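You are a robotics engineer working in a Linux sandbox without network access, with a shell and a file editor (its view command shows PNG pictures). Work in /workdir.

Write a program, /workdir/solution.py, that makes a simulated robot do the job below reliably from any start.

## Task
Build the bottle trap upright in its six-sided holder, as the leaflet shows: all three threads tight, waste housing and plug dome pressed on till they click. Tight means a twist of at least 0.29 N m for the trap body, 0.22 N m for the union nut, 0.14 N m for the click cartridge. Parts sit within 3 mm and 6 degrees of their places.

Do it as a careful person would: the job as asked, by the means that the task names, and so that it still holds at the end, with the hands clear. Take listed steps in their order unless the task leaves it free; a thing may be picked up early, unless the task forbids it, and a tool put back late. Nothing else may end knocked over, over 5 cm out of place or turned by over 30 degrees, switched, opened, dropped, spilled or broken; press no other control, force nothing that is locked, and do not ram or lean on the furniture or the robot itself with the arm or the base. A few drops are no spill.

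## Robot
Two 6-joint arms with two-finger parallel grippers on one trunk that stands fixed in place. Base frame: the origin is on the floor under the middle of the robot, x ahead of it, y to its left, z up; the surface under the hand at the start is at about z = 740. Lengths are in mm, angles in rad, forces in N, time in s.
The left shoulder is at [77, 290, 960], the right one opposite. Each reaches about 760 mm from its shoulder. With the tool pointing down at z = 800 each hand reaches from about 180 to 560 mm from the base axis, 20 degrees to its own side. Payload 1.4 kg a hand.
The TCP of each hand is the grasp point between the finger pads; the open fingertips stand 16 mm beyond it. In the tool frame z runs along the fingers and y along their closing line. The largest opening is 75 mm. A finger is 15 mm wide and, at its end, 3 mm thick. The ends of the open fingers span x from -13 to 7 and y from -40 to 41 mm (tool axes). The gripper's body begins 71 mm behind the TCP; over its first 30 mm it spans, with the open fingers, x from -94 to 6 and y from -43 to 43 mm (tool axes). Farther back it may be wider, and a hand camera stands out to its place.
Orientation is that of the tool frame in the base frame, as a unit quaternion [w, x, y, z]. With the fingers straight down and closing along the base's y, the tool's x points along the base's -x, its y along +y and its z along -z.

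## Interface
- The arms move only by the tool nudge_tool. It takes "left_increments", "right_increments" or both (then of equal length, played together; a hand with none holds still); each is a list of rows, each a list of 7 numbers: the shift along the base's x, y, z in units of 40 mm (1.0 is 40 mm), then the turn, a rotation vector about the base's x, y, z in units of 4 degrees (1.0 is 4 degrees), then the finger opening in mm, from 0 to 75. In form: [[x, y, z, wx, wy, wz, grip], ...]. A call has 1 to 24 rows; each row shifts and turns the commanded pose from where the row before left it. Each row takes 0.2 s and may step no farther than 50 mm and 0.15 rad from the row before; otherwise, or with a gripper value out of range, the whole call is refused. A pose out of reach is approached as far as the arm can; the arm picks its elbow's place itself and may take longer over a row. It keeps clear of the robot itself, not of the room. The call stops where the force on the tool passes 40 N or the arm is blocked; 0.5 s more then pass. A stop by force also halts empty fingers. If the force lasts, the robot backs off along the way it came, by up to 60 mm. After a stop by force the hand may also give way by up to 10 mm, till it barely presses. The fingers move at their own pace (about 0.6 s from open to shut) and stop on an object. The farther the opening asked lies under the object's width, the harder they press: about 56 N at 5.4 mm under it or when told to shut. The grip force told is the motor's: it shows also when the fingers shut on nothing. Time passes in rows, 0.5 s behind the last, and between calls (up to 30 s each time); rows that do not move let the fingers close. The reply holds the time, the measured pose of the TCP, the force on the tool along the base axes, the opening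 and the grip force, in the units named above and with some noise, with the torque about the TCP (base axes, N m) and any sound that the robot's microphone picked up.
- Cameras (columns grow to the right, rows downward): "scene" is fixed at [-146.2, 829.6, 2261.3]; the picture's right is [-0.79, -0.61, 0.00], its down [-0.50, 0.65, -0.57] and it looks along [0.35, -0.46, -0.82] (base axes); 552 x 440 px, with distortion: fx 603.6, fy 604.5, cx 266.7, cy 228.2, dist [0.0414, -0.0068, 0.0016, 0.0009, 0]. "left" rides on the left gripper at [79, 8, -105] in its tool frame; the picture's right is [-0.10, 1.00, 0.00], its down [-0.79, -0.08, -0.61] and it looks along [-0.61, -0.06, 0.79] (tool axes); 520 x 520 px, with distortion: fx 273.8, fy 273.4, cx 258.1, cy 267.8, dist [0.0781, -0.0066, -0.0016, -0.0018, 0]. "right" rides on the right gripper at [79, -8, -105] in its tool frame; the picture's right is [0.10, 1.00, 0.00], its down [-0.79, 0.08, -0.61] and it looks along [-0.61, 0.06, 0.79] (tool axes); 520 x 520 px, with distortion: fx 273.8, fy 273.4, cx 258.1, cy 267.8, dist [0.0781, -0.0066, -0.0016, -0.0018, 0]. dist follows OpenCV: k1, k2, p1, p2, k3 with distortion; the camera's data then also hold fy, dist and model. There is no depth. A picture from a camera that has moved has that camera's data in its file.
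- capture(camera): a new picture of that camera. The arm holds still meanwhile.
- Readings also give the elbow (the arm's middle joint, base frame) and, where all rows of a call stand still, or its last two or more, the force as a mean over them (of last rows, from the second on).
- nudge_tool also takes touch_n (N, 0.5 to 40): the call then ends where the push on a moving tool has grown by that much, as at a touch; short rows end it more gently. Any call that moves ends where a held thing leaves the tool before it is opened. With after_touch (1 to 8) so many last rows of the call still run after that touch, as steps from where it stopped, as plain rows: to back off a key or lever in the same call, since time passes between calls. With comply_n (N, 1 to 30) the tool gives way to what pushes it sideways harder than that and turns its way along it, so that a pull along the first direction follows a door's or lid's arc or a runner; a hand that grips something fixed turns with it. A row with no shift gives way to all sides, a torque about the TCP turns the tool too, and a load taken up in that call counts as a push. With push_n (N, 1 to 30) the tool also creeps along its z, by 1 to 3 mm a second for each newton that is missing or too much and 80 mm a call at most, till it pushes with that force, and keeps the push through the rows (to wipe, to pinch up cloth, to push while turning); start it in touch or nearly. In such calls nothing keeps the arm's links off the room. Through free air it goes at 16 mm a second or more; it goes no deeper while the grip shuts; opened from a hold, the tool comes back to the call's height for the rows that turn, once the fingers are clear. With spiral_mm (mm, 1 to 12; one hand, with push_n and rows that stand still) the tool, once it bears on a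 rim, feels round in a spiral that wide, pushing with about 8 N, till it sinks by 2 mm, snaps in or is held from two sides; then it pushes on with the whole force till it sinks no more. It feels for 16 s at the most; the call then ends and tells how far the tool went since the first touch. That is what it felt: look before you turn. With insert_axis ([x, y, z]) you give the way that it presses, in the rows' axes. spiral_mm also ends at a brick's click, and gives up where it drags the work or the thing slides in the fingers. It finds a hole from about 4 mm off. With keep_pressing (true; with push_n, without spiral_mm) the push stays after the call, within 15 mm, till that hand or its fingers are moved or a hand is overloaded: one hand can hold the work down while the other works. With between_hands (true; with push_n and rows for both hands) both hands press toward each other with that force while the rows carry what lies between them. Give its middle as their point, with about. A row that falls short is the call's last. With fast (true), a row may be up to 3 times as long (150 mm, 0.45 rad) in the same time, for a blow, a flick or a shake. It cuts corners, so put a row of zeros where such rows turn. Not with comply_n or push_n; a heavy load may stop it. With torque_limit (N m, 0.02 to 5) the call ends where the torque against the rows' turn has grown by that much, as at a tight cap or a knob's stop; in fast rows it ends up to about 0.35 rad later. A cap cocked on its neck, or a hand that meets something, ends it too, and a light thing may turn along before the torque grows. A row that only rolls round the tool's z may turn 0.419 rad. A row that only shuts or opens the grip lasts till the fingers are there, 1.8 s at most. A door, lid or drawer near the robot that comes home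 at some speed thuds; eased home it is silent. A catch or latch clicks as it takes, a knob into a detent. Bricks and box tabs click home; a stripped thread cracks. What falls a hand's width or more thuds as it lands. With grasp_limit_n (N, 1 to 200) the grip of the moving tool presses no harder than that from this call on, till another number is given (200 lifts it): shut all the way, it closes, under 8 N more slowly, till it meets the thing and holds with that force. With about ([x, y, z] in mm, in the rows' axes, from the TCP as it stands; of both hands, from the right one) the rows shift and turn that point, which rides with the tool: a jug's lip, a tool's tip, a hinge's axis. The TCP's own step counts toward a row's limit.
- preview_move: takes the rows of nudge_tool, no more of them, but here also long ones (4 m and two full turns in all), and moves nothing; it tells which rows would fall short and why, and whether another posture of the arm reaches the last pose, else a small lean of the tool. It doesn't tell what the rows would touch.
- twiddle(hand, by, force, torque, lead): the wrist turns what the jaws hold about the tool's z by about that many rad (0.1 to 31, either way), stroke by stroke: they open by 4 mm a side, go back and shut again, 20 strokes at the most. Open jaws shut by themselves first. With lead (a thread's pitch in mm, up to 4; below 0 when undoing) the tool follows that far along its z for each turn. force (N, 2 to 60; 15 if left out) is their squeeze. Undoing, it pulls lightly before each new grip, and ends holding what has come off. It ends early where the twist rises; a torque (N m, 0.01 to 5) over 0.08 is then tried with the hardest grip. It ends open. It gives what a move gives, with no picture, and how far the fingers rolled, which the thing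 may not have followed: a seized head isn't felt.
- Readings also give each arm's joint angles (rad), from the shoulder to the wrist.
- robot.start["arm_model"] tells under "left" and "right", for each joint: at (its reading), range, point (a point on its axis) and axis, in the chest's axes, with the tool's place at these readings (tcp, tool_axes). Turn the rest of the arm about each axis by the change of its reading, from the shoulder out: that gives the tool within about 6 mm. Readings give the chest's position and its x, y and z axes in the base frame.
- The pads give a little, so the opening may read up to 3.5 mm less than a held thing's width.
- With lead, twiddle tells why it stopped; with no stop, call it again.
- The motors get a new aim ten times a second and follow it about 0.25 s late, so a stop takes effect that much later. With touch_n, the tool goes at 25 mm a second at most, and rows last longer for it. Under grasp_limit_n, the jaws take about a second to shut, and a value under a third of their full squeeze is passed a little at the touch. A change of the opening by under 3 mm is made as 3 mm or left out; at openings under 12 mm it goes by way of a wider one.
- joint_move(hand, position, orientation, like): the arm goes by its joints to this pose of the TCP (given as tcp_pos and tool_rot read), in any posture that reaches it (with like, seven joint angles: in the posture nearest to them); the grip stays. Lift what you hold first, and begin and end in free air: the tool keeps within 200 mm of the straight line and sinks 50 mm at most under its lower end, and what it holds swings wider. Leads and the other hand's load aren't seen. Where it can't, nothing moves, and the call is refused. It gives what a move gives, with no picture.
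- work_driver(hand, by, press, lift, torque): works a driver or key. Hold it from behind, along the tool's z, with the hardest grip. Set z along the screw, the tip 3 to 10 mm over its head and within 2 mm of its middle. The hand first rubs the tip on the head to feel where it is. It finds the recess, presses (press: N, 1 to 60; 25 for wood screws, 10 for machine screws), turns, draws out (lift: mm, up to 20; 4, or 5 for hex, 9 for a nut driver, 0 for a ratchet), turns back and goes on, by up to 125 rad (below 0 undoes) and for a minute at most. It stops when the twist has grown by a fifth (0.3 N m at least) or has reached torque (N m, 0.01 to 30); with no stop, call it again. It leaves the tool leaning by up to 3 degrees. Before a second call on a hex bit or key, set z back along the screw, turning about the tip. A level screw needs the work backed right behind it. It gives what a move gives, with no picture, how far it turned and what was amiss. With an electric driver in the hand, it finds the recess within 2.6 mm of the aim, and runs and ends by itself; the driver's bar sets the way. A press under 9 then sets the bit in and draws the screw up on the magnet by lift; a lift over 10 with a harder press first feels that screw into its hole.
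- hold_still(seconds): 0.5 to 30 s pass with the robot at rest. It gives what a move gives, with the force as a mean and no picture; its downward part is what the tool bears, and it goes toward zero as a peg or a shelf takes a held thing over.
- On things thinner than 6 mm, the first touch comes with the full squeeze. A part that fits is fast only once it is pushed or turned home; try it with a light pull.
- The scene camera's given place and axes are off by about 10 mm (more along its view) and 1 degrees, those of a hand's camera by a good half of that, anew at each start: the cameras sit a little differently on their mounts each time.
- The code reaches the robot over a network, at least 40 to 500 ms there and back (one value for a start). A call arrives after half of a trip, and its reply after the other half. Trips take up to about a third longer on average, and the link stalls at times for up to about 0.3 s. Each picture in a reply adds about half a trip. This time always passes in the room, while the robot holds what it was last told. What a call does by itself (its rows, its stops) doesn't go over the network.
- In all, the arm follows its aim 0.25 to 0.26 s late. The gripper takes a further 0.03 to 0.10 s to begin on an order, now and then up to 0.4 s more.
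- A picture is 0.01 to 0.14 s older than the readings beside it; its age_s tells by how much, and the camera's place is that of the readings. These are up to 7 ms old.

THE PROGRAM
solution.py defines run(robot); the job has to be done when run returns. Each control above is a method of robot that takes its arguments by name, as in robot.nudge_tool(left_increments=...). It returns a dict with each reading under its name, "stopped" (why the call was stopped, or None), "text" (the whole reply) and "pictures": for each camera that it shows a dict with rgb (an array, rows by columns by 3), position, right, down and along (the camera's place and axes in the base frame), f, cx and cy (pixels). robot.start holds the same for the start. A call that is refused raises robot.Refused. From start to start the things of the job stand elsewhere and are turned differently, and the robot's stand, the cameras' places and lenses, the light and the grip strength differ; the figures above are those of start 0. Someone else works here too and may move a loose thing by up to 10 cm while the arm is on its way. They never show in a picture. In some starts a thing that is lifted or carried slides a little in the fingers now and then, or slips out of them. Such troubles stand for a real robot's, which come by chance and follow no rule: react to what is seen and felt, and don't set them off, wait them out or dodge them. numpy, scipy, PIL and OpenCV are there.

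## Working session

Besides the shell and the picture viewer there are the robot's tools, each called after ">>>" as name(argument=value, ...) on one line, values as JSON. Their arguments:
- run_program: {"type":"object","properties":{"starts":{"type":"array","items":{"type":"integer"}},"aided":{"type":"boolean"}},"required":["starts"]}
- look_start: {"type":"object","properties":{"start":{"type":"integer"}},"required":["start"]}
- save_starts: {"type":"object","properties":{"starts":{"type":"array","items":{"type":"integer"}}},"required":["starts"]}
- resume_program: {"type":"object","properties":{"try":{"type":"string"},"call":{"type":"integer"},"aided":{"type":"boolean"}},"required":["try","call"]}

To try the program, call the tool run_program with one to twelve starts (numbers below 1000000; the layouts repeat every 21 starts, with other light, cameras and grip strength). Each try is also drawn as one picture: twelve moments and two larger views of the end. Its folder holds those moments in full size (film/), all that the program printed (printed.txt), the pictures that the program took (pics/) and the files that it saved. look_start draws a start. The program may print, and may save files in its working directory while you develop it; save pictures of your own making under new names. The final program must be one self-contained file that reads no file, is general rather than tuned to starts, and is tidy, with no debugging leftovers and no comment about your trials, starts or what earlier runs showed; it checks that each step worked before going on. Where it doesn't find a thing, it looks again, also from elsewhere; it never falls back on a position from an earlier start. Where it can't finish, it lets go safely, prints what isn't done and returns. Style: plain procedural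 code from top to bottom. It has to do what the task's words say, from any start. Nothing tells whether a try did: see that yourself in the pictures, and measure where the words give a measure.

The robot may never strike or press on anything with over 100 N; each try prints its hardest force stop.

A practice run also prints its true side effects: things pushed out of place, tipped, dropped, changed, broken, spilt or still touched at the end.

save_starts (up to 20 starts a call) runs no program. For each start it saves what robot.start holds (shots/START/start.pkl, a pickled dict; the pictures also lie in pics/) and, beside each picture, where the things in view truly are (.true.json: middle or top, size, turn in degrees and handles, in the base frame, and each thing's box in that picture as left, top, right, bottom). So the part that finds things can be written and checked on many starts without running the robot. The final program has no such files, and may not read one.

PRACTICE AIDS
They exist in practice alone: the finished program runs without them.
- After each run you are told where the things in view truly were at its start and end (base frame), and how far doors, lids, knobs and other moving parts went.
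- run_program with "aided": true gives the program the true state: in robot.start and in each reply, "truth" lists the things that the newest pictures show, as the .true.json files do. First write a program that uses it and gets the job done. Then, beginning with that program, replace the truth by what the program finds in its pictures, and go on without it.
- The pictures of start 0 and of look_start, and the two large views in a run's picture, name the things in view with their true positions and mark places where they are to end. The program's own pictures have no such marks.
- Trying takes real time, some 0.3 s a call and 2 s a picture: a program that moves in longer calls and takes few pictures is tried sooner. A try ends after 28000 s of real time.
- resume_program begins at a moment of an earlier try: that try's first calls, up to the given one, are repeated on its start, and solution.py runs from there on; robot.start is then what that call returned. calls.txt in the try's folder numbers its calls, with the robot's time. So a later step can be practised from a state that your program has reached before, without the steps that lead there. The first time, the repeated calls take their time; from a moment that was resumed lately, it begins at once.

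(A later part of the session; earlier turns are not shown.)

```bash
cd /workdir/dev; cat src/45_shapes.py src/46_parts.py src/50_fixed.py src/55_world.py src/60_cal.py
```

```text
# ---------------------------------------------------------------- turned shapes

def turned(profile, pose=(np.zeros(3), np.eye(3))):
    """A solid of revolution from its profile: corners (radius, height, shows as a crease), counter-clockwise."""
    profile = np.array(profile, float)
    section = np.zeros((int(5 * profile[:, 1].max()) + 12, int(5 * profile[:, 0].max()) + 7), np.uint8)
    cv2.fillPoly(section, [np.round(80 * (profile[:, :2] + [0, 1])).astype(np.int32)], 1, shift=4)
    return SimpleNamespace(profile=profile, pose=pose, section=cv2.erode(section, np.ones((4, 4), np.uint8)))


def shifted(pieces, pose):
    return [SimpleNamespace(**{**vars(piece), "pose": compose(pose, piece.pose)}) for piece in pieces]


def inside(pieces, points):
    found = np.zeros(points.shape[:-1], bool)
    for piece in pieces:
        local = (points - piece.pose[0]) @ piece.pose[1]
        uv = 5 * np.stack([np.hypot(local[..., 0], local[..., 1]), local[..., 2] + 1], -1)
        found |= sample(piece.section, uv, cv2.INTER_NEAREST) > 0
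    return found


def turned_edges(piece, eye, spacing):
    """Points and directions along the rims and flanks of a turned piece that may show from the eye."""
    eye = place(invert(piece.pose), eye)
    toward, far = bearing(eye), np.hypot(*eye[:2])
    corners = piece.profile[:, :2]
    sides = np.roll(corners, -1, 0) - corners
    normals = unit(sides[:, ::-1] * [1, -1])
    points, tangents = [np.zeros((0, 3))], [np.zeros((0, 3))]
    for k, (radius, height, crease) in enumerate(piece.profile):
        if radius > 1:
            angles = np.linspace(-np.pi, np.pi, 2 * int(np.pi * radius / spacing) + 6, endpoint=False)
            sight = unit(np.c_[far * np.cos(angles) - radius, far * np.sin(angles), 0 * angles + eye[2] - height])[:, ::2]
            before, after = sight @ normals[k - 1], sight @ normals[k]
            rim = (before * after < 0) & (normals[k - 1] @ sides[k] < 0)
            shows = rim | (np.minimum(before, after) > 0.12) & bool(crease)
            ways = np.c_[np.cos(angles + toward), np.sin(angles + toward), 0 * angles][shows]
            points.append(radius * ways + [0, 0, height])
            tangents.append(np.cross(UP, ways) * np.where(before > 0, -1, 1)[shows, None])
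        if normals[k, 0] > 0.05 and norm(sides[k]) > 2.5:
            cosine = (radius - normals[k, 1] * (eye[2] - height) / normals[k, 0]) / max(far, 1e-6)
            count = int(norm(sides[k]) / spacing) + 1
            for side in (1, -1) if abs(cosine) < 1 else ():
                plane = np.array([level(toward + side * np.arccos(cosine)), UP])
                points.append((corners[k] + sides[k] * (np.arange(count)[:, None] + 0.5) / count) @ plane)
                tangents.append(np.tile(-side * unit(sides[k]) @ plane, (count, 1)))
    return place(piece.pose, np.vstack(points)), np.vstack(tangents) @ piece.pose[1].T
# ---------------------------------------------------------------- the parts, in the leaflet's order

def part(profile, grips, squeeze, mate, seat, let_go=0.0, lying=None, slope=0.0, free=0.0):
    """Describes a part.

    grips: (width, height that the fingertips go down to, distance from the axis); squeeze: the grip in N; mate: what it goes on;
    seat: its foot's height in the trap; let_go: how far above that it is let go; lying: its middle's height when it lies on its side;
    free: how far it goes down past its mate's top before the fit gets close.
    """
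    radius = max(corner[0] for corner in profile)
    return SimpleNamespace(pieces=[turned(profile)], grips=[(*grip, 0)[:3] for grip in grips], squeeze=squeeze, mate=mate, seat=seat,
                           let_go=let_go, lying=lying or radius, slope=slope, free=free, height=max(corner[1] for corner in profile), radius=radius)


PARTS = {
    "cup": part([(0, 0, 0), (22, 0, 0), (22, 14, 0), (28, 19, 0), (28, 44, 1), (24.45, 44, 0), (24.45, 57.3, 0), (23.5, 58, 0),
                 (21.25, 58, 1), (21.25, 15, 0), (0, 15, 0)], [(56, 24)], 30, "holder", 8),
    "seal": part([(25.35, 1, 0), (26.1, 0, 0), (29, 0, 0), (30, 1, 0), (30, 3, 0), (29, 4, 0), (26.1, 4, 0), (25.35, 3, 0)],
                 [(4.6, -1.5, 27.7), (4.6, -1.5, -27.7)], 12, "cup", 52, 17),
    "body": part([(26.1, 0, 1), (29.7, 0, 1), (29.7, 14, 0), (28.1, 14, 0), (28.1, 53, 1), (25, 56, 1), (20.5, 56, 0), (20.5, 70, 0),
                  (19.5, 72, 0), (17.65, 72, 1), (17.65, 20, 0), (26.1, 20, 0)], [(41, 58), (60, 9)], 40, "cup", 56, 6, 28.3, 0.04),
    "tube": part([(14, 0, 0), (15.4, 0, 0), (16, 0.8, 0), (16, 99.2, 0), (15.4, 100, 0), (14, 100, 1)], [(32, 74), (32, 15), (32, 42)], 30, "body", 84),
    "washer": part([(16.7, 0, 1), (18.9, 0, 1), (20.5, 8, 1), (16.4, 8, 1)], [(41, -2)], 12, "tube", 128, 3),
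    "nut": part([(21.5, 0, 1), (25.8, 0, 1), (25.8, 21, 0), (24, 24, 1), (16.7, 24, 1), (16.7, 21, 0), (21.5, 21, 0)], [(52, 5)], 30, "tube", 116, 6, free=18),
    "housing": part([(16.5, 0, 1), (21.1, 0, 1), (21.1, 19.3, 0), (24.1, 22, 0), (24.1, 40, 0), (29, 40, 0), (29, 44, 1), (21.5, 44, 0),
                     (21.5, 47.6, 0), (20.3, 49, 0), (18.65, 49, 1), (18.65, 20, 0), (0, 20, 0), (0, 19, 0), (16.5, 19, 0)], [(58, 33), (42, 2)], 200, "tube", 168, 1, 25.4, -0.19),
    "gasket": part([(22, 0, 0), (29, 0, 1), (29, 7, 0), (28, 8, 0), (22.8, 8, 0), (22, 7.2, 0)], [(7, 2.5, 25.5), (7, 2.5, -25.5)], 12, "housing", 212, 7.5),
    "strainer": part([(4.5, 0, 0), (16.3, 0, 0), (17.85, 1.5, 0), (17.85, 18, 0), (30, 18, 0), (29.25, 20.2, 1), (18, 22, 1),
                      (15.6, 18, 1), (15.6, 2, 0), (4.5, 2, 0)], [(60, 11), (36, 1), (5, 20, 26)], 25, "housing", 201, 12),
    "cartridge": part([(0, 0, 0), (3, 0, 0), (3.75, 1, 0), (3.75, 18, 0), (10.9, 18, 1), (10.9, 50, 1), (4.1, 50, 0), (4.1, 57.3, 0),
                       (3.3, 58, 0), (0, 58, 0)], [(22, 40), (22, 30), (22, 36)], 30, "strainer", 186, 5, free=18),
    "dome": part([(0, 0, 0), (12.3, 0, 1), (12.3, 9, 1), (29, 9, 1), (28.2, 16.4, 1), (21, 19.2, 0), (11, 21.3, 0), (0, 22, 0)],
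                 [(58, 5)], 200, "cartridge", 236, 1),
}
PARTS["body"].pieces.append(turned([(13.15, 20, 0), (15.8, 20, 0), (15.8, 47, 1), (13.15, 47, 1)], (np.array([0, 0, 35.0]), ry(np.pi / 2))))
CLICKS = "housing", "dome"
LYING = "body", "cartridge"  # these are laid out on their sides
CUP_FOOT = 45.0, 14.0  # across flats, height


def foot_edges(eye):
    """The edges of the cup's six-sided foot that face the eye."""
    corners = hexagon(CUP_FOOT[0])
    points, tangents = prism_edges(corners, 0, CUP_FOOT[1], eye, 3, rim_only=True)
    heights = np.arange(1.0, CUP_FOOT[1], 1.5)
    upright = np.array([[*corner, z] for corner in corners for z in heights])
    low = points[:, 2] < 1
    return np.vstack([points[low], upright]), np.vstack([tangents[low], np.tile(UP, (len(upright), 1))])


def part_outline(name, others=(), pose=(np.zeros(3), np.eye(3)), anchor=0.0, spacing=3.0):
    """The outline of a part or the holder at a pose, less what it and other parts (name, pose) hide.

    It is given about the point at the height anchor on the part's axis.
    """
    pieces = PARTS[name].pieces if name in PARTS else []
    covers = [piece for other, at in others for piece in shifted(PARTS[other].pieces, compose(invert(pose), at))]

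    def solid(points):
        found = inside([*pieces, *covers], points)
        if name == "cup":
            found |= (across_flats(points) < CUP_FOOT[0] - 0.6) & (np.abs(points[..., 2] - CUP_FOOT[1] / 2) < CUP_FOOT[1] / 2 - 0.2)
            if "holder" in S.fixed and norm((pose[0] - S.fixed["holder"][0])[:2]) < 20:
                found |= holder_solid(place(compose(invert(S.fixed["holder"]), pose), points))
        return found

    def outline(eye):
        eye = eye + anchor * UP
        curves = [turned_edges(piece, eye, spacing) for piece in pieces] or [holder_outline(eye)]
        if name == "cup":
            above = curves[0][0][:, 2] > CUP_FOOT[1] + 0.5
            curves = [(curves[0][0][above], curves[0][1][above]), foot_edges(eye)]
        points, tangents = unhidden(curves, eye, solid, 100)
        return points - anchor * UP, tangents
    return outline
# ---------------------------------------------------------------- the holder and the rack

def rectangle(x0, x1, y0, y1):
    return np.array([[x0, y0], [x1, y0], [x1, y1], [x0, y1]], float)


def hexagon(flats):
    return np.array([level(k * np.pi / 3)[:2] for k in range(6)]) * flats / np.sqrt(3)


def across_flats(points):
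    return 2 * np.abs(points[..., :2] @ np.array([level(np.pi / 6 + k * np.pi / 3)[:2] for k in range(3)]).T).max(-1)


def prism_edges(corners, low, high, eye, spacing=6.0, rim_only=False):
    """Points and directions along the level edges of a prism that show from the eye; clockwise corners make a hole."""
    points, tangents = [], []
    for a, b in zip(corners, np.roll(corners, -1, 0)):
        way = np.r_[unit(b - a), 0]
        facing = np.cross(way, UP) @ unit(eye - np.r_[(a + b) / 2, high])
        if rim_only:
            heights = [low if facing > 0 else high]
        else:
            heights = [high] if facing < 0 else [low, high] if facing > 0.25 else []
        for z in heights:
            for u in np.linspace(0.08, 0.92, max(int(norm(b - a) / spacing), 2)):
                points.append([*(a + u * (b - a)), z])
                tangents.append(way)
    return np.reshape(points, (-1, 3)), np.reshape(tangents, (-1, 3))


def circle_edges(centre, radius, count):
    ways = np.array([level(a) for a in np.arange(count) * 2 * np.pi / count])
    return centre + radius * ways, np.cross(UP, ways)


def unhidden(curves, eye, solid, length):
    """Joins curves and keeps the points from which the way to the eye misses the solid."""
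    points, tangents = (np.concatenate(c) for c in zip(*curves))
    ways = points[:, None] + np.arange(1.2, length, 1.2)[None, :, None] * unit(eye - points)[:, None]
    free = ~solid(ways).any(1)
    return points[free], tangents[free]


def holder_solid(points):
    flats = across_flats(points)
    return (flats > 46.3) & (flats < 72) & (points[..., 2] > 6) & (points[..., 2] < 18)


def holder_rim(eye):
    return unhidden([prism_edges(rectangle(-50, 50, -70, 70), 0.9, 6.2, eye, rim_only=True)], eye, holder_solid, 50)


def holder_outline(eye):
    curves = [prism_edges(rectangle(-49.9, 49.9, -70, 70), 0.9, 6.2, eye, 9), prism_edges(hexagon(72.2), 6.2, 19, eye),
              prism_edges(hexagon(45.8)[::-1], 6.2, 19, eye)]
    curves += [circle_edges([*c, 6.6], 3.3, 8) for c in rectangle(-38, 38, -58, 58)]
    return unhidden(curves, eye, holder_solid, 50)


def bush_solid(points):
    return (norm(points[..., :2] - BUSH[:2]) < 13) & (points[..., 2] < BUSH[2] - 0.5)


def rack_rim(eye):
    return unhidden([prism_edges(rectangle(-40, 40, -120, 120), 0.9, 6.2, eye, rim_only=True)], eye, bush_solid, 60)


def rack_outline(eye):
    curves = [prism_edges(rectangle(-39.8, 39.8, -120.1, 120.1), 0.9, 6.2, eye, 9)]
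    curves += [prism_edges(rectangle(x - 3, x + 3, -75.2, 110.3), 14, 14, eye, 9, True) for x in (-9, 9)]
    curves += [circle_edges([30.8 * s, 110 * s, 6.6], 3.3, 8) for s in (1, -1)]
    curves += [circle_edges(BUSH, 13, 14), circle_edges(BUSH, 4.2, 8)]
    return unhidden(curves, eye, bush_solid, 60)


def wood_and_table(view):
    """For each pixel, +1 where it looks like wood and -1 where it looks like the table."""
    light, redness, yellowness = np.moveaxis(cv2.GaussianBlur(planes(view), (0, 0), 0.8), 2, 0)
    wood = (redness > 0.13 * light) & (yellowness > 0.13 * light)
    table = redness < -0.05 * light
    return (wood.astype(np.float32) - table) * (view.hidden == 0)


def find_plates(views, plates, near, within, yaws):
    """The best place on the table for a set of wooden plates (middle, half size), and how well it matches."""
    cell = 5.0
    span = cell * (max((norm(np.array(middle)) + norm(np.array(half))) // cell for middle, half in plates) + 6)
    grid = np.arange(-within - span, within + span + 1, cell)
    points = np.stack(np.broadcast_arrays(near[0] + grid[:, None], near[1] + grid[None], TABLE + 6), -1)
    plan = np.clip(sum(sample(wood_and_table(v), pixels(v, points)) for v in views), -1, 1)
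    offsets = np.stack(np.meshgrid(*[np.arange(-span, span + 1, cell)] * 2, indexing="ij"), -1)
    best = -1.0, None
    for yaw in yaws:
        beyond = np.min([(np.abs(offsets @ rz(yaw)[:2, :2] - middle) - half).max(-1) for middle, half in plates], 0)
        inside, around = beyond < -3, (beyond > 4) & (beyond < 22)
        pattern = (inside / inside.sum() - around / around.sum()).astype(np.float32) / 2
        _, match, _, (j, i) = cv2.minMaxLoc(cv2.matchTemplate(plan, pattern, cv2.TM_CCORR))
        if match > best[0]:
            best = match, (np.array([near[0] - within + cell * i, near[1] - within + cell * j, TABLE]), rz(yaw))
    return best


def find_workplace(views):
    """Finds holder and rack roughly; tells how well they match."""
    plates = [([0, 0], PLATES["holder"][0]), (RACK_FROM_HOLDER[:2], PLATES["rack"][0])]
    match, pose = find_plates(views, plates, [450, 0], 550, np.arange(-120, 121, 3) * DEG)
    S.first_guess, S.leaflet_doubt = pose, np.array([25, 100, 0])
    S.fixed = {"holder": pose, "rack": (place(pose, RACK_FROM_HOLDER), pose[1]), "leaflet": (place(pose, [175, 0, 0]), pose[1])}
    return match


def sight_plate(view, name, within):
    """The holder's or rack's pose as this picture shows it, or None."""
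    half, rim, outline = PLATES[name]
    pose = S.fixed[name]
    if within > 10:
        yaws = bearing(pose[1][:, 0]) + np.arange(-9, 10, 3) * DEG
        match, pose = find_plates([view], [([0, 0], half)], pose[0], within, yaws)
        if match < 0.4:
            return None
    spread = [25] * 3 + [4 * DEG] * 3
    fit = fit_pose([view], rim, pose, spread, (14, 10, 7, 5, 3, 2)[0 if within > 10 else 2:], np.array([0, -0.8, -0.6]))
    fit = fit_pose([view], outline, fit.pose, spread, (3, 2, 1.5, 1.5), centre=pose)
    return fit if fit.support > 0.5 and fit.count > 60 else None


PLATES = {"holder": ([50, 70], holder_rim, holder_outline), "rack": ([40, 120], rack_rim, rack_outline)}
RACK_FROM_HOLDER = np.array([-55.0, -250.0, 0.0])
BUSH = np.array([0.0, -102.2, 27.1])
HOLDER_TOP = 19.0
# ---------------------------------------------------------------- what stands on the table

# Blocks (middle, half size, turn) that make up the holder and the rack.
FIXED_BLOCKS = {"holder": [([0, 0, 3], [50, 70, 3.5], 0)] + [([0, 0, 10], [20.9, 36.1, 9], k * np.pi / 3) for k in range(3)],
                "rack": [([0, 0, 3], [40, 120, 3.5], 0), ([0, 17.5, 10], [12, 93, 4], 0), ([0, -102, 14], [13, 13, 13], 0)]}
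LEAFLET_LEAN, LEAFLET_HALF = 0.35, 210.0
TRUNK, TRUNK_HALF = np.array([0, 0, 830.0]), np.array([160, 430, 30.0])  # the slab that carries the arms


def part_blocks(name, pose):
    """Cylinders that cover a part."""
    blocks = []
    for piece in shifted(PARTS[name].pieces, pose):
        for (r0, z0, _), (r1, z1, _) in zip(piece.profile, np.roll(piece.profile, -1, 0)):
            if z1 > z0 + 1.5:
                blocks.append(((place(piece.pose, [0, 0, (z0 + z1) / 2]), piece.pose[1]), [max(r0, r1)] * 2 + [(z1 - z0) / 2], True))
    return blocks


def fixed_blocks(name):
    return [(compose(S.fixed[name], (middle, rz(yaw))), half, False) for middle, half, yaw in FIXED_BLOCKS[name]]


def seat_pose(name, yaw=0.0, above=0.0):
    return compose(S.fixed["holder"], ([0, 0, PARTS[name].seat + above], rz(yaw)))


def parts_before(name):
    return list(PARTS)[:list(PARTS).index(name)]


def obstacles(but=(), turn_of=None):
    """Blocks that cover everything the arms could hit, but for the named things: now, or when a part's turn has come."""
    blocks = [((TRUNK, np.eye(3)), TRUNK_HALF + 13, False)] + [((shoulder(hand) - 35 * UP, np.eye(3)), [70, 70, 85], True) for hand in SIDE]
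    if S.unseen:
        blocks.append(((np.array([0, 0, TABLE]), np.eye(3)), [1000, 1000, PARTS["tube"].height], False))
    for name, pose in S.fixed.items():
        if name == "leaflet" and name not in but:
            blocks.append((compose(pose, ([57, 0, 130], ry(LEAFLET_LEAN))), [10, 215, 145] + S.leaflet_doubt, False))
        elif name not in but:
            blocks += fixed_blocks(name)
    for name, pose in S.places.items():
        if name not in but:
            due = turn_of and name in parts_before(turn_of) and name not in S.built
            blocks += part_blocks(name, seat_pose(name) if due else pose)
    return blocks


def part_balls(name, pose):
    """Balls that roughly cover a part."""
    balls = []
    for (middle, axes), (radius, _, half), _ in part_blocks(name, pose):
        size = min(radius, max(half, 4))
        rim = [(radius - size) * level(a) for a in np.arange(8) * np.pi / 4]
        balls += [[*(middle + axes @ (at + [0, 0, z])), size] for at in rim for z in {size - half, 0, half - size} if z == 0 or half > size]
    return np.array(balls)
# ---------------------------------------------------------------- learning the arms' errors

# The holder's place and turn, the rack's against it, and how each seems to lean in pictures.
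WORLD_SPREAD = np.r_[40, 40, 4 * DEG, 2, 2, 0.3 * DEG, [0.7 * DEG] * 4]


def begin(robot):
    S.robot, S.read, S.gap, S.fixed, S.places, S.sightings, S.mounts = robot, {}, {}, {}, {}, [], {}
    S.built, S.hold, S.last_foot, S.watcher, S.unseen = [], {}, {}, None, True
    S.motor, S.trail, S.tried, S.leaflet_doubt = {}, {hand: 0.0 for hand in SIDE}, [], np.zeros(3)
    S.given_mount = {hand: compose(invert(read_pose(robot.start, hand)), given_pose(robot.start["pictures"][hand])) for hand in SIDE}
    note(robot.start)
    S.command = dict(S.read)
    S.grip = {hand: 75.0 for hand in SIDE}
    S.errors = {hand: ERROR_USUAL.copy() for hand in SIDE}
    S.world = np.zeros(len(WORLD_SPREAD))


def measure_mount(views):
    """Finds how a hand's camera sits on its mount from the fingers' outline in its pictures."""
    hand = views[0].hand
    lens, points, tangents = mount(hand), [], []
    for side in (1, -1):
        corners = (FINGER + [0, views[0].gap / 2, 0]) * [1, side, 1] - lens[0]
        for a, b, count in zip(corners, corners[1:], (8, 8, 4, 2, 10, 12)):
            points += [a + (b - a) * (k + 0.5) / count for k in range(count)]
            tangents += [side * unit(a - b)] * count
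    bare = [SimpleNamespace(lens=v.lens, rgb=v.rgb, store={}, hidden=0 * v.hidden, hand=None, pose=(np.zeros(3), lens[1])) for v in views]
    fit = fit_pose(bare, lambda eye: (np.array(points), np.array(tangents)), (np.zeros(3), np.eye(3)), [12] * 3 + [DEG] * 3,
                   (30, 22, 15, 10, 7, 5, 3, 2, 1.5), np.array([1.0, 0, 0]))
    if fit.support > 0.7:
        error = -np.r_[fit.pose[0], turn_vector(fit.pose[1])]
        S.mounts[hand] = error, whitener(fit.information / len(views), 0.1, 0.03 * DEG)
        if not S.sightings:
            S.errors[hand][MOUNT] = error


def whitener(information, shift_floor, turn_floor):
    """The matrix that scales a pose's misses by how well a fit has told them."""
    spread = 2 * np.linalg.inv(information + np.diag([1e-3] * 3 + [1] * 3)) + np.diag([shift_floor ** 2] * 3 + [turn_floor ** 2] * 3)
    return np.linalg.cholesky(np.linalg.inv(spread)).T


def plate_poses(world):
    holder = S.first_guess[0] + [*world[:2], 0], rz(world[2]) @ S.first_guess[1]
    return {"holder": holder, "rack": compose(holder, (RACK_FROM_HOLDER + [*world[3:5], 0], rz(world[5])))}


def sighting_misses(hand, values):
    """How far the plates, as a hand has seen them, lie from where these errors and this world would put them."""
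    errors, world = values[:len(ERROR_USUAL)], values[len(ERROR_USUAL):]
    plates, lens = plate_poses(world), mount(hand, errors)
    leans = {"holder": turn([*world[6:8], 0]), "rack": turn([*world[8:10], 0])}
    midway = shoulder(hand) + [430, 0, -160], DOWN  # here the readings tell the tool's place well, whatever its lean
    misses = [(real_pose(hand, inverse(hand, midway), errors)[0] - midway[0]) / 2, np.zeros(3),
              S.mounts[hand][1] @ (errors[MOUNT] - S.mounts[hand][0]) if hand in S.mounts else np.zeros(6)]
    for seen in S.sightings:
        if seen.hand == hand:
            at, R = plates[seen.name]
            lens_pose = compose(real_pose(hand, seen.q, errors, seen.torques), lens)
            at, R = compose(seen.lens_pose, compose(invert(lens_pose), (at, leans[seen.name] @ R)))
            misses.append(seen.scale @ np.r_[at - seen.pose[0], cv2.Rodrigues(R @ seen.pose[1].T)[0][:, 0]])
    return np.concatenate(misses)


def update_errors():
    """One robust least-squares step for both arms' errors and the plates' places."""
    count = len(ERROR_USUAL)
    spread = np.r_[ERROR_SPREAD, ERROR_SPREAD, WORLD_SPREAD]
    usual = np.r_[ERROR_USUAL, ERROR_USUAL, 0 * WORLD_SPREAD]
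    values = np.r_[S.errors["left"], S.errors["right"], S.world]
    misses, slopes = [], []
    for k, hand in enumerate(SIDE):
        own = np.r_[k * count:(k + 1) * count, 2 * count:len(values)]
        misses.append(sighting_misses(hand, values[own]))
        slopes.append(np.zeros((len(misses[-1]), len(values))))
        for column, nudge in zip(own, 1e-3 * np.diag(spread[own])):
            slopes[-1][:, column] = (sighting_misses(hand, values[own] + nudge) - misses[-1]) / 1e-3
    misses, J = np.concatenate(misses), np.vstack(slopes)
    trust = np.ones(len(misses))
    for _ in range(5):
        step = -np.linalg.solve(J.T @ (J * trust[:, None]) + np.eye(len(values)), J.T @ (trust * misses) + (values - usual) / spread)
        trust = np.repeat(1 / (1 + ((misses + J @ step).reshape(-1, 6) ** 2).sum(1) / 25), 6)
    values = values + step * spread
    S.errors = {"left": values[:count], "right": values[count:2 * count]}
    S.world = values[2 * count:]
    S.fixed.update(plate_poses(S.world))


def learn_from(view):
    """Adds what a hand's picture shows of holder and rack to what is known of the arm."""
    known = sum(seen.hand == view.hand for seen in S.sightings)
    q = inverse(view.hand, view.read, loose=True)
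    count = len(S.sightings)
    for name in PLATES:
        fit = sight_plate(view, name, 90 if known < 2 else 40 if known < 8 else 10)
        if fit:
            S.sightings.append(SimpleNamespace(hand=view.hand, name=name, q=q, torques=weight_torques(view.hand, q), lens_pose=view.pose,
                                               pose=fit.pose, scale=whitener(fit.information, 0.3, 0.3 * DEG)))
    if len(S.sightings) > count:
        update_errors()
        locate_view(view)
    view.store.clear()


def viewpoint(hand, target, R, distance, spot=(0.0, -0.4)):
    """The tool's pose from which the target shows at a spot of the picture's free half."""
    lens, axes = mount(hand, S.errors[hand])
    return target - distance * R @ axes @ unit(np.array([*spot, 1])) - R @ lens, R


def calibrate(hand, count=12):
    """Looks at holder and rack from many postures; gives the pictures."""
    random, postures, views = np.random.default_rng(len(S.sightings) + 1), [], []
    for k in range(count):
        choices, room = [], room_for(hand)
        for _ in range(600):
            target = S.fixed["holder" if random.random() < 0.8 else "rack"][0]
            R = tool(bearing(target - shoulder(hand)) + random.uniform(-1.3, 1.3), random.uniform(-0.4, 1.0)) @ rz(random.normal() * 0.3)
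            pose = viewpoint(hand, target, R, random.uniform(210, 420), (random.uniform(-0.3, 0.3), random.uniform(-0.55, -0.35)))
            if slack(hand, pose) > 0.1 and pose[0][2] > TABLE + (200 if k < 2 else 160) and room(pose) > 35:
                q = inverse(hand, pose)
                choices.append((min([norm(q - seen) for seen in postures], default=-norm(q - inverse(hand, aim(hand), True))), q, pose))
            if len(choices) > 25:
                break
        choices.sort(key=lambda choice: choice[0])
        if choices:
            _, q, pose = choices[len(choices) // 3 if 0 < k < 3 else -1]
            postures.append(q)
            travel(hand, pose)
            views.append(look(hand))
            if k < 2:
                measure_mount(views)
                locate_view(views[-1])
            learn_from(views[-1])
    measure_mount(views)
    update_errors()
    return views
```

```bash
cd /workdir/dev; cat src/65_survey.py src/66_find.py src/70_grasp.py
```

```text
# ---------------------------------------------------------------- finding the parts

def view_of(target, distance, earlier=()):
    """Takes a picture of a spot on the table, from a side from which the earlier ones don't show it."""
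    under = TRUNK_HALF[:2] + 60 - [target[0], abs(target[1])]
    if under.min() > 0:
        target = target + ([under[0], 0, 0] if under[0] < under[1] else [0, under[1] * np.sign(target[1]), 0])
    sights = [unit(target - view.pose[0]) for view in earlier if norm(target - view.pose[0]) < 1.5 * distance and in_sight(view, pixels(view, [target]))[0]]
    choices = []
    for hand in (hand for hand in SIDE if target[1] * SIDE[hand] > -150):
        room = room_for(hand)
        for aside in np.arange(-75, 76, 15) * DEG:
            for tilt, farther in ((-15, 1), (0, 1), (12, 1), (24, 1), (36, 1), (0, 1.25), (24, 1.25), (36, 1.25), (36, 1.6), (48, 1.6), (48, 2.1)):
                pose = viewpoint(hand, target, tool(bearing(target - shoulder(hand)) + aside, tilt * DEG), farther * distance, (0, -0.45))
                if slack(hand, pose) > 0.1 and room(pose) > 30:
                    eye = place(pose, mount(hand)[0])
                    novelty = min([norm(unit(target - eye) - seen) for seen in sights] + [0.6]) + unscreened(eye, target + 10 * UP)
                    choices.append((2 * novelty - farther - 0.1 * abs(aside) - 0.01 * abs(tilt - 24) - norm(target - shoulder(hand)) / 2000, hand, pose))
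    if not choices:
        raise Trouble("a spot on the table can't be looked at")
    _, hand, pose = max(choices, key=lambda choice: choice[0])
    S.grip[hand] = 75.0
    travel(hand, pose)
    return look(hand)


def look_round(earlier=()):
    """Pictures of all the table round the holder, of each spot from two new sides."""
    views = []
    for y in (400, 135, -135, -400):
        for x in (-160, -160, 140, 140):
            views.append(view_of(place(S.fixed["holder"], [x, y, 0]), 320, [*earlier, *views]))
            learn_from(views[-1])
    return views
# How each paint differs from the table's, as logarithms of red over green and of green over blue.
PAINTS = {"table": (0, 0), "plain": (0.13, -0.09), "wood": (0.4, 0.32), "red": (1.1, 0.29), "blue": (-0.4, -0.68), "brass": (0.41, 1.26)}
# What gives a part away, as paint_spots takes it. The tube mirrors the table, but its mouth is dark.
PATCHES = {"plain": ("plain", 22, 17, 52, 12), "seal": ("black", 12, 27.5, 42, 3), "tube": ("black", 98, 5, 24, 4), "washer": ("blue", 14, 18, 36, 2),
           "gasket": ("red", 6, 25, 42, 2), "cartridge": ("brass", 14, 6, 32, 2)}


def shows(view, points):
    """Which points of space are in a picture's free part."""
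    return in_sight(view, pixels(view, points)) & ((points - view.pose[0]) @ view.pose[1][:, 2] > 20)


def table_grid(cell):
    x, y = np.meshgrid(np.arange(-360, 381, cell), np.arange(-600, 601, cell), indexing="ij")
    return place(S.fixed["holder"], np.dstack([x, y, 0 * x]))


def paint(view, name):
    """Where a picture shows one of the paints, or black."""
    if not hasattr(view, "paints"):
        logs = np.log(cv2.GaussianBlur(view.rgb.astype(np.float32), (0, 0), 1) + 6)
        spots = table_grid(15)[6:-14, 6:-6].reshape(-1, 3)
        spots = spots[shows(view, spots)]
        logs -= np.median(sample(logs, pixels(view, spots)) if len(spots) > 20 else logs[:200].reshape(-1, 3), 0)
        view.paints = cdist((logs[..., :2] - logs[..., 1:]).reshape(-1, 2), list(PAINTS.values())).argmin(1).reshape(view.hidden.shape).astype(np.uint8)
        view.black = logs.mean(2) < -1.15
    return np.float32(view.black if name == "black" else view.paints == list(PAINTS).index(name))


def colour_of(name):
    return PATCHES.get(name, PATCHES["plain"])[0]


def unexplained(view, colour, known):
    """Where a picture shows a paint, but not on one of the known parts."""
    mask = SimpleNamespace(**{**vars(view), "hidden": paint(view, colour)})
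    for name in (name for name in known if colour in (colour_of(name), "plain")):
        for pose, (radius, _, half), _ in part_blocks(name, S.places[name]):
            hide(mask, place(pose, [radius * level(a) + z * UP for a in np.arange(8) * np.pi / 4 for z in (-half, half)]), 0)
    return mask.hidden


def stencil(view, name):
    """A picture in which nothing but one paint shows."""
    return SimpleNamespace(**{**vars(view), "store": {"planes": cv2.GaussianBlur(np.dstack([40 * paint(view, name)] * 3), (0, 0), 1.2)}})


def leaflet_outline(eye):
    """The leaflet's lower edge and the lower ends of its sides."""
    slope = ry(LEAFLET_LEAN)[:, 2]
    foot = [([0, y, 0], [0, 1, 0]) for y in np.linspace(-LEAFLET_HALF, LEAFLET_HALF, 30)]
    sides = [(up * slope + [0, y, 0], slope) for y in (-LEAFLET_HALF, LEAFLET_HALF) for up in np.arange(4, 70, 4)]
    return [np.array(column, float) for column in zip(*foot, *sides)]


def find_leaflet(views):
    """Finds the leaflet by where it covers the table."""
    start = S.fixed["leaflet"]
    line = place(start, [[20, y, 20] for y in range(-300, 301, 50)])
    views = sorted(views, key=lambda view: -shows(view, line).sum())[:8]
    masks = [stencil(view, "table") for view in views]
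    guesses = [(start[0], start[1] @ rz(a * DEG)) for a in sorted(range(-20, 21, 4), key=abs)]
    S.fixed["leaflet"] = locate(masks, leaflet_outline, guesses, spread_in(start[1], [30, 75, 0.5], [0.1, 0.1, 3])).pose
    S.leaflet_doubt = np.zeros(3)


def unscreened(eye, points):
    """Which points neither the leaflet nor the robot's trunk covers, seen from a place."""
    ends = np.array([(TRUNK + side * (TRUNK_HALF + 4) - eye) / (points - eye + 1e-6) for side in (-1, 1)])
    past_trunk = np.maximum(ends.min(0).max(-1), 0) > np.minimum(ends.max(0).min(-1), 1)
    page = invert(compose(S.fixed["leaflet"], (np.zeros(3), ry(LEAFLET_LEAN))))
    eye, points = place(page, eye), place(page, points)
    crossing = eye + (points - eye) * (eye[0] / np.minimum(eye[0] - points[..., :1], -1e-6))
    return past_trunk & ((points[..., 0] < 0) | (np.abs(crossing[..., 1]) > LEAFLET_HALF + 5))


def paint_spots(views, known, colour, height, radius, clear, count):
    """The places at a height over the table where the pictures agree on a ring of paint with none at the distance clear round it."""
    cell = 5
    grid = table_grid(cell) + height * UP
    total, weights = 0, 0.1
    for view in views:
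        sight = view.pose[0] - grid
        weight = shows(view, grid) * unscreened(view.pose[0], grid) * (sight[..., 2] / norm(sight)) ** 2 * (300 / np.maximum(norm(sight), 250)) ** 2
        total, weights = total + weight * sample(unexplained(view, colour, known), pixels(view, grid)), weights + weight
    plan = cv2.GaussianBlur(np.float32(total / weights), (0, 0), 0.6)
    cells = np.dstack(np.indices(plan.shape)[::-1])
    ring, round_it = ([sample(plan, cells + r / cell * level(a)[:2]) for a in np.arange(12) * np.pi / 6] for r in (radius, clear))
    page = place(invert(S.fixed["leaflet"]), grid)
    free = (page[..., 0] < -5) | (np.abs(page[..., 1]) > LEAFLET_HALF + 15)
    scores = (free * (np.mean(ring, 0) - np.percentile(round_it, 75, 0))).ravel()
    grid, paints = grid.reshape(-1, 3), (free * plan ** 3).ravel() + 1e-9
    spots = [grid[k] for k in peaks(scores, grid, 0.9 * clear, count) if scores[k] > max(0.25 * scores.max(), 0.05)]
    for _ in range(3):
        spots = [np.average(grid, 0, paints * (norm(grid - spot) < 0.9 * clear)) for spot in spots]
    return spots


def rest_poses(name, fallen):
    """The ways in which a part may rest on the table: its turns, its middle's height, and by how many degrees its lean may differ."""
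    part, yaws = PARTS[name], np.arange(0, 360, 15) * DEG
    turns = yaws[:4] if name == "cup" else yaws if name == "body" else [0]
    upright = [([rz(yaw) @ rx(flip) for yaw in turns], part.height / 2, 0.5) for flip in (0, np.pi)]
    lying = [([rz(yaw) @ rx(np.pi / 2 + part.slope) @ rz(roll) for yaw in yaws], part.lying, 7 if name == "cartridge" else 4 if fallen else 2)
             for roll in ((-0.25, np.pi + 0.25) if name == "body" else (0,))]
    leaning = [([swing(UP, UP + 0.35 * level(yaw)) for yaw in yaws[::3]], 0.47 * part.height + 0.3 * part.radius, 7)]
    if not fallen:
        return lying if name in LYING else upright[:1]
    if name == "cartridge":
        return lying
    return upright[:1 if by_wall(name) or name == "tube" else 2] + lying * (part.height > 15) + leaning * (part.height < 60)


def ground_under(spot):
    """The height of the table, the rack's rails or the wooden plates at a spot."""
    tops = [pose[0][2] + half[2] for pose, half, _ in fixed_blocks("holder") + fixed_blocks("rack")[:2]
            if (np.abs(place(invert(pose), spot))[:2] < np.add(half[:2], 3)).all()]
    return max([TABLE] + tops)


def best_views(views, spot, radius):
    """The few nearest pictures that show all of a spot from above."""
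    ring = spot + radius * np.array([level(a) for a in np.arange(6)] + [UP])
    merits = [(shows(view, ring) & unscreened(view.pose[0], ring)).mean() ** 3 * (view.pose[0] - spot)[2] / max(norm(view.pose[0] - spot), 200) ** 2
              for view in views]
    return [views[k] for k in np.argsort(merits)[::-1][:3] if merits[k] > 0.4 * max(merits)]


def fit_resting(views, name, spot, turns, height, lean):
    """Fits a part that rests in one of some turns with its middle near a spot."""
    part = PARTS[name]
    middle = np.array([*spot[:2], ground_under(spot) + height])
    views = best_views(views, middle, part.radius)
    if not views:
        return SimpleNamespace(score=0)
    spread = spread_in(np.eye(3), [7, 7, max(2, 0.7 * lean)], [lean, lean, 8 if len(turns) > 1 else 0.01])
    outline = part_outline(name, anchor=part.height / 2, spacing=4)
    fit = locate(views, outline, [(middle, R) for R in turns], spread)
    alone = [fit_pose([view], outline, fit.pose, [2] * 3 + [DEG] * 3, (3, 1.5)) for view in views]
    fit.score = np.average([own.support for own in alone], weights=[own.count + 1 for own in alone]) - 0.005 * fit.strayed
    fit.score -= 0.06 * (lean > 1 and standing(fit.pose))
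    fit.pose = place(fit.pose, -part.height / 2 * UP), fit.pose[1]
    return fit


def find_parts(views, names, fallen=False, least=0.35):
    """Finds parts in pictures of the table, the clearest first, away from those that are known; gives the names of those not found."""
    finds, sought, known = [], {}, [name for name in S.places if name not in names]
    for name in names:
        for rest in rest_poses(name, fallen):
            patch = PATCHES[name if name in PATCHES and (name != "tube" or rest[1] > PARTS[name].radius) else "plain"]
            sought.setdefault(patch, []).append((name, rest))
    for patch, rests in sought.items():
        for spot in paint_spots(views, known, *patch):
            if all(norm((spot - centre_of(other, S.places[other]))[:2]) > 15 for other in known):
                finds += [(fit_resting(views, name, spot, *rest), name) for name, rest in rests]
            for view in views:
                view.store.clear()
    missing = list(names)
    for fit, name in sorted(finds, key=lambda find: -find[0].score):
        alike = [centre_of(other, pose) for other, pose in S.places.items() if other not in missing and colour_of(other) == colour_of(name)]
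        if name in missing and fit.score > least and all(norm((centre_of(name, fit.pose) - at)[:2]) > 35 for at in alike):
            S.places[name] = fit.pose
            missing.remove(name)
    return missing
# ---------------------------------------------------------------- choosing grasps

PAD = np.array([-2.0, 0.0, 8.0])  # the point of the finger pads that is put on a part's axis


def grasp(name, zone, heading, tilt, roll=0.0):
    """The tool's pose in a part's frame. Rolled by a quarter turn, it takes a flange by its faces."""
    R, (_, height, aside) = tool(heading, tilt), PARTS[name].grips[zone]
    pad = PAD + [0, 0, (2, 2, 5)[zone] * (name == "cartridge")]
    tips = (FINGER[2:5] * [1, 0, 1] - pad) @ R[2]
    if abs(roll) > 1:
        point = height * UP - aside * level(heading)
    elif R[2, 2] > 0.05 and name not in LYING:
        point = (min(height + 14, PARTS[name].height - 1.5) - tips.max()) * UP
    else:
        point = (height - tips.min()) * UP + aside * R[:, 1]
    return point - R @ rz(roll) @ pad, R @ rz(roll)


def opening_for(name, zone):
    return min(PARTS[name].grips[zone][0] + 18, 75)


def by_wall(name):
    return PARTS[name].grips[0][2] != 0


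def standing(pose):
    return pose[1][2, 2] > 0.8


def upside_down(pose):
    return pose[1][2, 2] < -0.8


def centre_of(name, pose):
    return place(pose, PARTS[name].height / 2 * UP)


def headroom(name, pose):
    """How much higher than from the rack's rails a flat ring is taken at this pose, so that the fingertips stay off the ground."""
    tips = PARTS[name].grips[0][1]
    return (PARTS[name].height / 4 - tips) * UP * (tips < 0 and standing(pose) and ground_under(pose[0]) < TABLE + 10)


def grounded(name, pose):
    """The pose at which a resting part is taken, raised if it seems to reach into the table."""
    least = PARTS[name].height / 2 if abs(pose[1][2, 2]) > 0.9 else PARTS[name].lying
    return pose[0] + max(TABLE + least - centre_of(name, pose)[2], 0) * UP + headroom(name, pose), pose[1]


def backed(pose, distance=50.0):
    """The pose from which the hand comes in to this one."""
    return pose[0] - distance * unit(pose[1][:, 2] - 0.4 * UP), pose[1]


def grasps(name, pose):
    """Ways to hold a part that rests at this pose: (zone, heading, tilt, roll) in its own frame."""
    zones = [zone for zone, grip in enumerate(PARTS[name].grips) if not grip[2]]
    if standing(pose) or upside_down(pose):
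        zones, flip = (range(1 + by_wall(name)), 0) if standing(pose) else (zones, 180)
        leans = [(zone, tilt - flip, 0) for zone in zones for tilt in (-24, -12, 0, 12, 22, 30, 37, 43, 48, 52, 56, 61)]
        leans += [(2, 68, roll) for roll in (-90, 90) if name == "strainer" and standing(pose)]
        return [(zone, heading, tilt * DEG, roll * DEG) for heading in np.arange(0, 360, 15) * DEG for zone, tilt, roll in leans]
    below = bearing(-pose[1][2])
    return [(zone, below + slope * DEG + (tilt < 0) * np.pi, tilt * DEG, roll * DEG) for zone in zones
            for slope in (0, -12, 12, -24, 24) for tilt in (*range(42, 143, 6), *range(-138, -37, 6))
            for roll in ((0, -16, 16) if name == "cartridge" else (0,))]


def merit(hand, pose, balls, nearest, brush=0.0, elbow=0.6):
    """How comfortably a hand gets to a pose and away again, if it may seem to brush things by so much; zero where it can't."""
    ease = min(slack(hand, pose, elbow), 0.4)
    if ease < 0.03 or slack(hand, backed(pose), elbow) < 0.03:
        return 0.0
    room = min(nearest(arm_balls(hand, at, balls)) for at in (pose, backed(pose, 20), backed(pose)))
    return np.interp(room, [-brush, 0, 0.8, 4], [0, 0.3 * (brush > 0), 0.6, 1]) * (ease / 0.4) ** 0.5 * (1 - 0.8 * abs(pose[1][2, 1]))


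def pick_options(name, turn_of=None):
    """The grasps that can be made on a resting part, the best first: (merit, hand, way)."""
    pose, options = grounded(name, S.places[name]), []
    nearest, itself = surroundings(obstacles([name], turn_of)), surroundings(part_blocks(name, (np.zeros(3), np.eye(3))), False)
    for hand in SIDE:
        for zone, (width, _, aside) in enumerate(PARTS[name].grips):
            balls, shut = hand_balls(hand, opening_for(name, zone)), hand_balls(hand, width + 3)
            for way in (way for way in grasps(name, pose) if way[0] == zone):
                at = compose(pose, grasp(name, *way))
                worth = merit(hand, at, balls, nearest, 2.5)
                if worth and (aside or itself(np.c_[place(grasp(name, *way[:3]), shut[:, :3]), shut[:, 3]]) > 0):
                    straight = 0.7 + 0.3 * np.cos(bearing(at[1][:, 1]) - bearing(at[0] - shoulder(hand)) - np.pi / 2)
                    tries = sum(norm(at[0] - old[0]) < 30 and np.trace(at[1].T @ old[1]) > 2.85 for old in S.tried)
                    options.append((worth * straight * 0.6 ** tries * (0.5 if way[3] or zone > 1 else 1), hand, way))
    return sorted(options, reverse=True)


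def rise(name):
    """How far above its seat a part is clear of those before it."""
    return max([HOLDER_TOP] + [PARTS[other].seat + PARTS[other].height for other in parts_before(name)]) - PARTS[name].seat


def seat_chooser(name):
    """A function that tells, for a grasp, how well the part can be brought to its seat and by which turn: (merit, yaw)."""
    nearest, known = surroundings(obstacles([name, "holder"] if name == "cup" else [name], name)), {}

    def best_turn(hand, way):
        zone, heading, tilt, roll = way
        width, _, aside = PARTS[name].grips[zone]
        if zone and not aside or roll or not 0 <= tilt < (45 if name in CLICKS else 92) * DEG:
            return 0.0, 0.0
        hold, balls = grasp(name, *way), hand_balls(hand, width + 10, 7)
        outward = bearing(S.fixed["holder"][0] - shoulder(hand)) - bearing(S.fixed["holder"][1][:, 0]) - heading
        best = 0.0, 0.0
        for yaw in np.arange(6) * 60 * DEG if name == "cup" else outward + np.array([0, -20, 20, -45, 45, -70, 70]) * DEG:
            worth = merit(hand, compose(seat_pose(name, yaw, PARTS[name].let_go + 3), hold), balls, nearest, elbow=BENT_ELBOW)
            if worth and slack(hand, compose(seat_pose(name, yaw, rise(name) + 25), hold)) > 0.05:
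                lean = 1 - 0.5 * abs(tilt - (12 if aside else 30) * DEG)
                best = max(best, (worth * lean * (0.55 + 0.45 * np.cos(yaw - outward)), yaw))
        return best

    def choose(hand, way):
        key = hand, way[0], *way[2:], round(wrap(way[1], 60 * DEG), 2) if name == "cup" else 0
        if key not in known:
            known[key] = way[1], *best_turn(hand, way)
        heading, worth, yaw = known[key]
        return worth, yaw + heading - way[1]
    return choose


def plan_direct(name, options):
    """The best of some grasps for taking a part straight to its seat: (merit, hand, way, yaw). The cup has to stand to show its turn."""
    if name == "cup" and not standing(S.places[name]):
        return (0,)
    choose = seat_chooser(name)
    return max(((worth * at_seat, hand, way, yaw) for worth, hand, way in options for at_seat, yaw in [choose(hand, way)]), default=(0,))


def laid_down(name, way, spot, yaw):
    """A resting part's pose when it is put on the bare table: on its side if it was upside down, and upright if it is the cup."""
    pose, part = S.places[name], PARTS[name]
    R = swing(np.sin(way[2]) * level(way[1]), -UP) if upside_down(pose) else pose[1]
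    if standing(pose) or name == "cup" and not upside_down(pose):
        return np.array([*spot, TABLE]), rz(yaw) @ swing(R[:, 2], UP) @ R
    R = rz(yaw) @ swing(R[:, 2], level(bearing(R[:, 2])) - part.slope * UP) @ R
    return np.array([*spot, TABLE + part.lying]) - part.height / 2 * R[:, 2], R


def plan_move(name, options):
    """The best way to put a part where it can be taken better: (merit, hand, way, new pose)."""
    pose, now, then = S.places[name], obstacles([name]), obstacles([name], name)
    near_now, near_then, clear, choose = surroundings(now), surroundings(then), surroundings(now + then, False), seat_chooser(name)
    size = np.hypot(PARTS[name].radius, PARTS[name].height / 2 * (not standing(pose)))
    spots = [(x, y) for x in range(240, 580, 40) for y in range(-480, 481, 40) if clear(np.array([[x, y, TABLE + 15, size]])) > 25]
    flat = laid_down(name, options[0][2], spots[0], 0)
    finals = [(choose(hand, way)[0], hand, way) for hand in SIDE for way in grasps(name, flat)
              if not upside_down(pose) and abs((flat[1] @ grasp(name, *way)[1])[2, 1]) < 0.1]
    finals = [final for final in finals if final[0] > 0.5 * max(finals)[0]] or options
    random, balls, best = np.random.default_rng(0), {}, (0,)

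    def worth_at(staged, option, nearest):
        worth, hand, way = option
        if (hand, way[0]) not in balls:
            balls[hand, way[0]] = hand_balls(hand, opening_for(name, way[0]))
        return worth * merit(hand, compose(grounded(name, staged), grasp(name, *way)), balls[hand, way[0]], nearest, 4)

    for _ in range(2500):
        first = options[int(random.random() ** 2 * len(options))]
        staged = laid_down(name, first[2], spots[random.integers(len(spots))], random.uniform(-np.pi, np.pi))
        ease = worth_at(staged, first, near_now)
        if ease * (max(finals)[0] + 0.02) > best[0]:
            later = max(worth_at(staged, finals[k], near_then) for k in random.integers(len(finals), size=6))
            roomy = min(clear(np.array([[*centre_of(name, staged), size]])), 70) / 70
            near = np.exp(-((norm((centre_of(name, staged) - shoulder(first[1]))[:2]) - 370) / 200) ** 2)
            best = max(best, (ease * (later + 0.02 * near) * roomy, *first[1:], staged), key=lambda plan: plan[0])
    return best


def in_the_way(name):
    """Whether a part should be moved before its turn: it has rolled against something, or the trap would bar it."""
    pose = S.places[name]
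    if name == "cartridge" and surroundings(obstacles([name, "rack", "leaflet"]), False)(part_balls(name, pose)) < 4:
        return bool(pick_options(name))
    if norm((centre_of(name, pose) - S.fixed["holder"][0])[:2]) > 160:
        return False
    now, then = (max(pick_options(name, turn_of), default=(0,))[0] for turn_of in (None, name))
    return then < 0.4 and now > 1.5 * then
```

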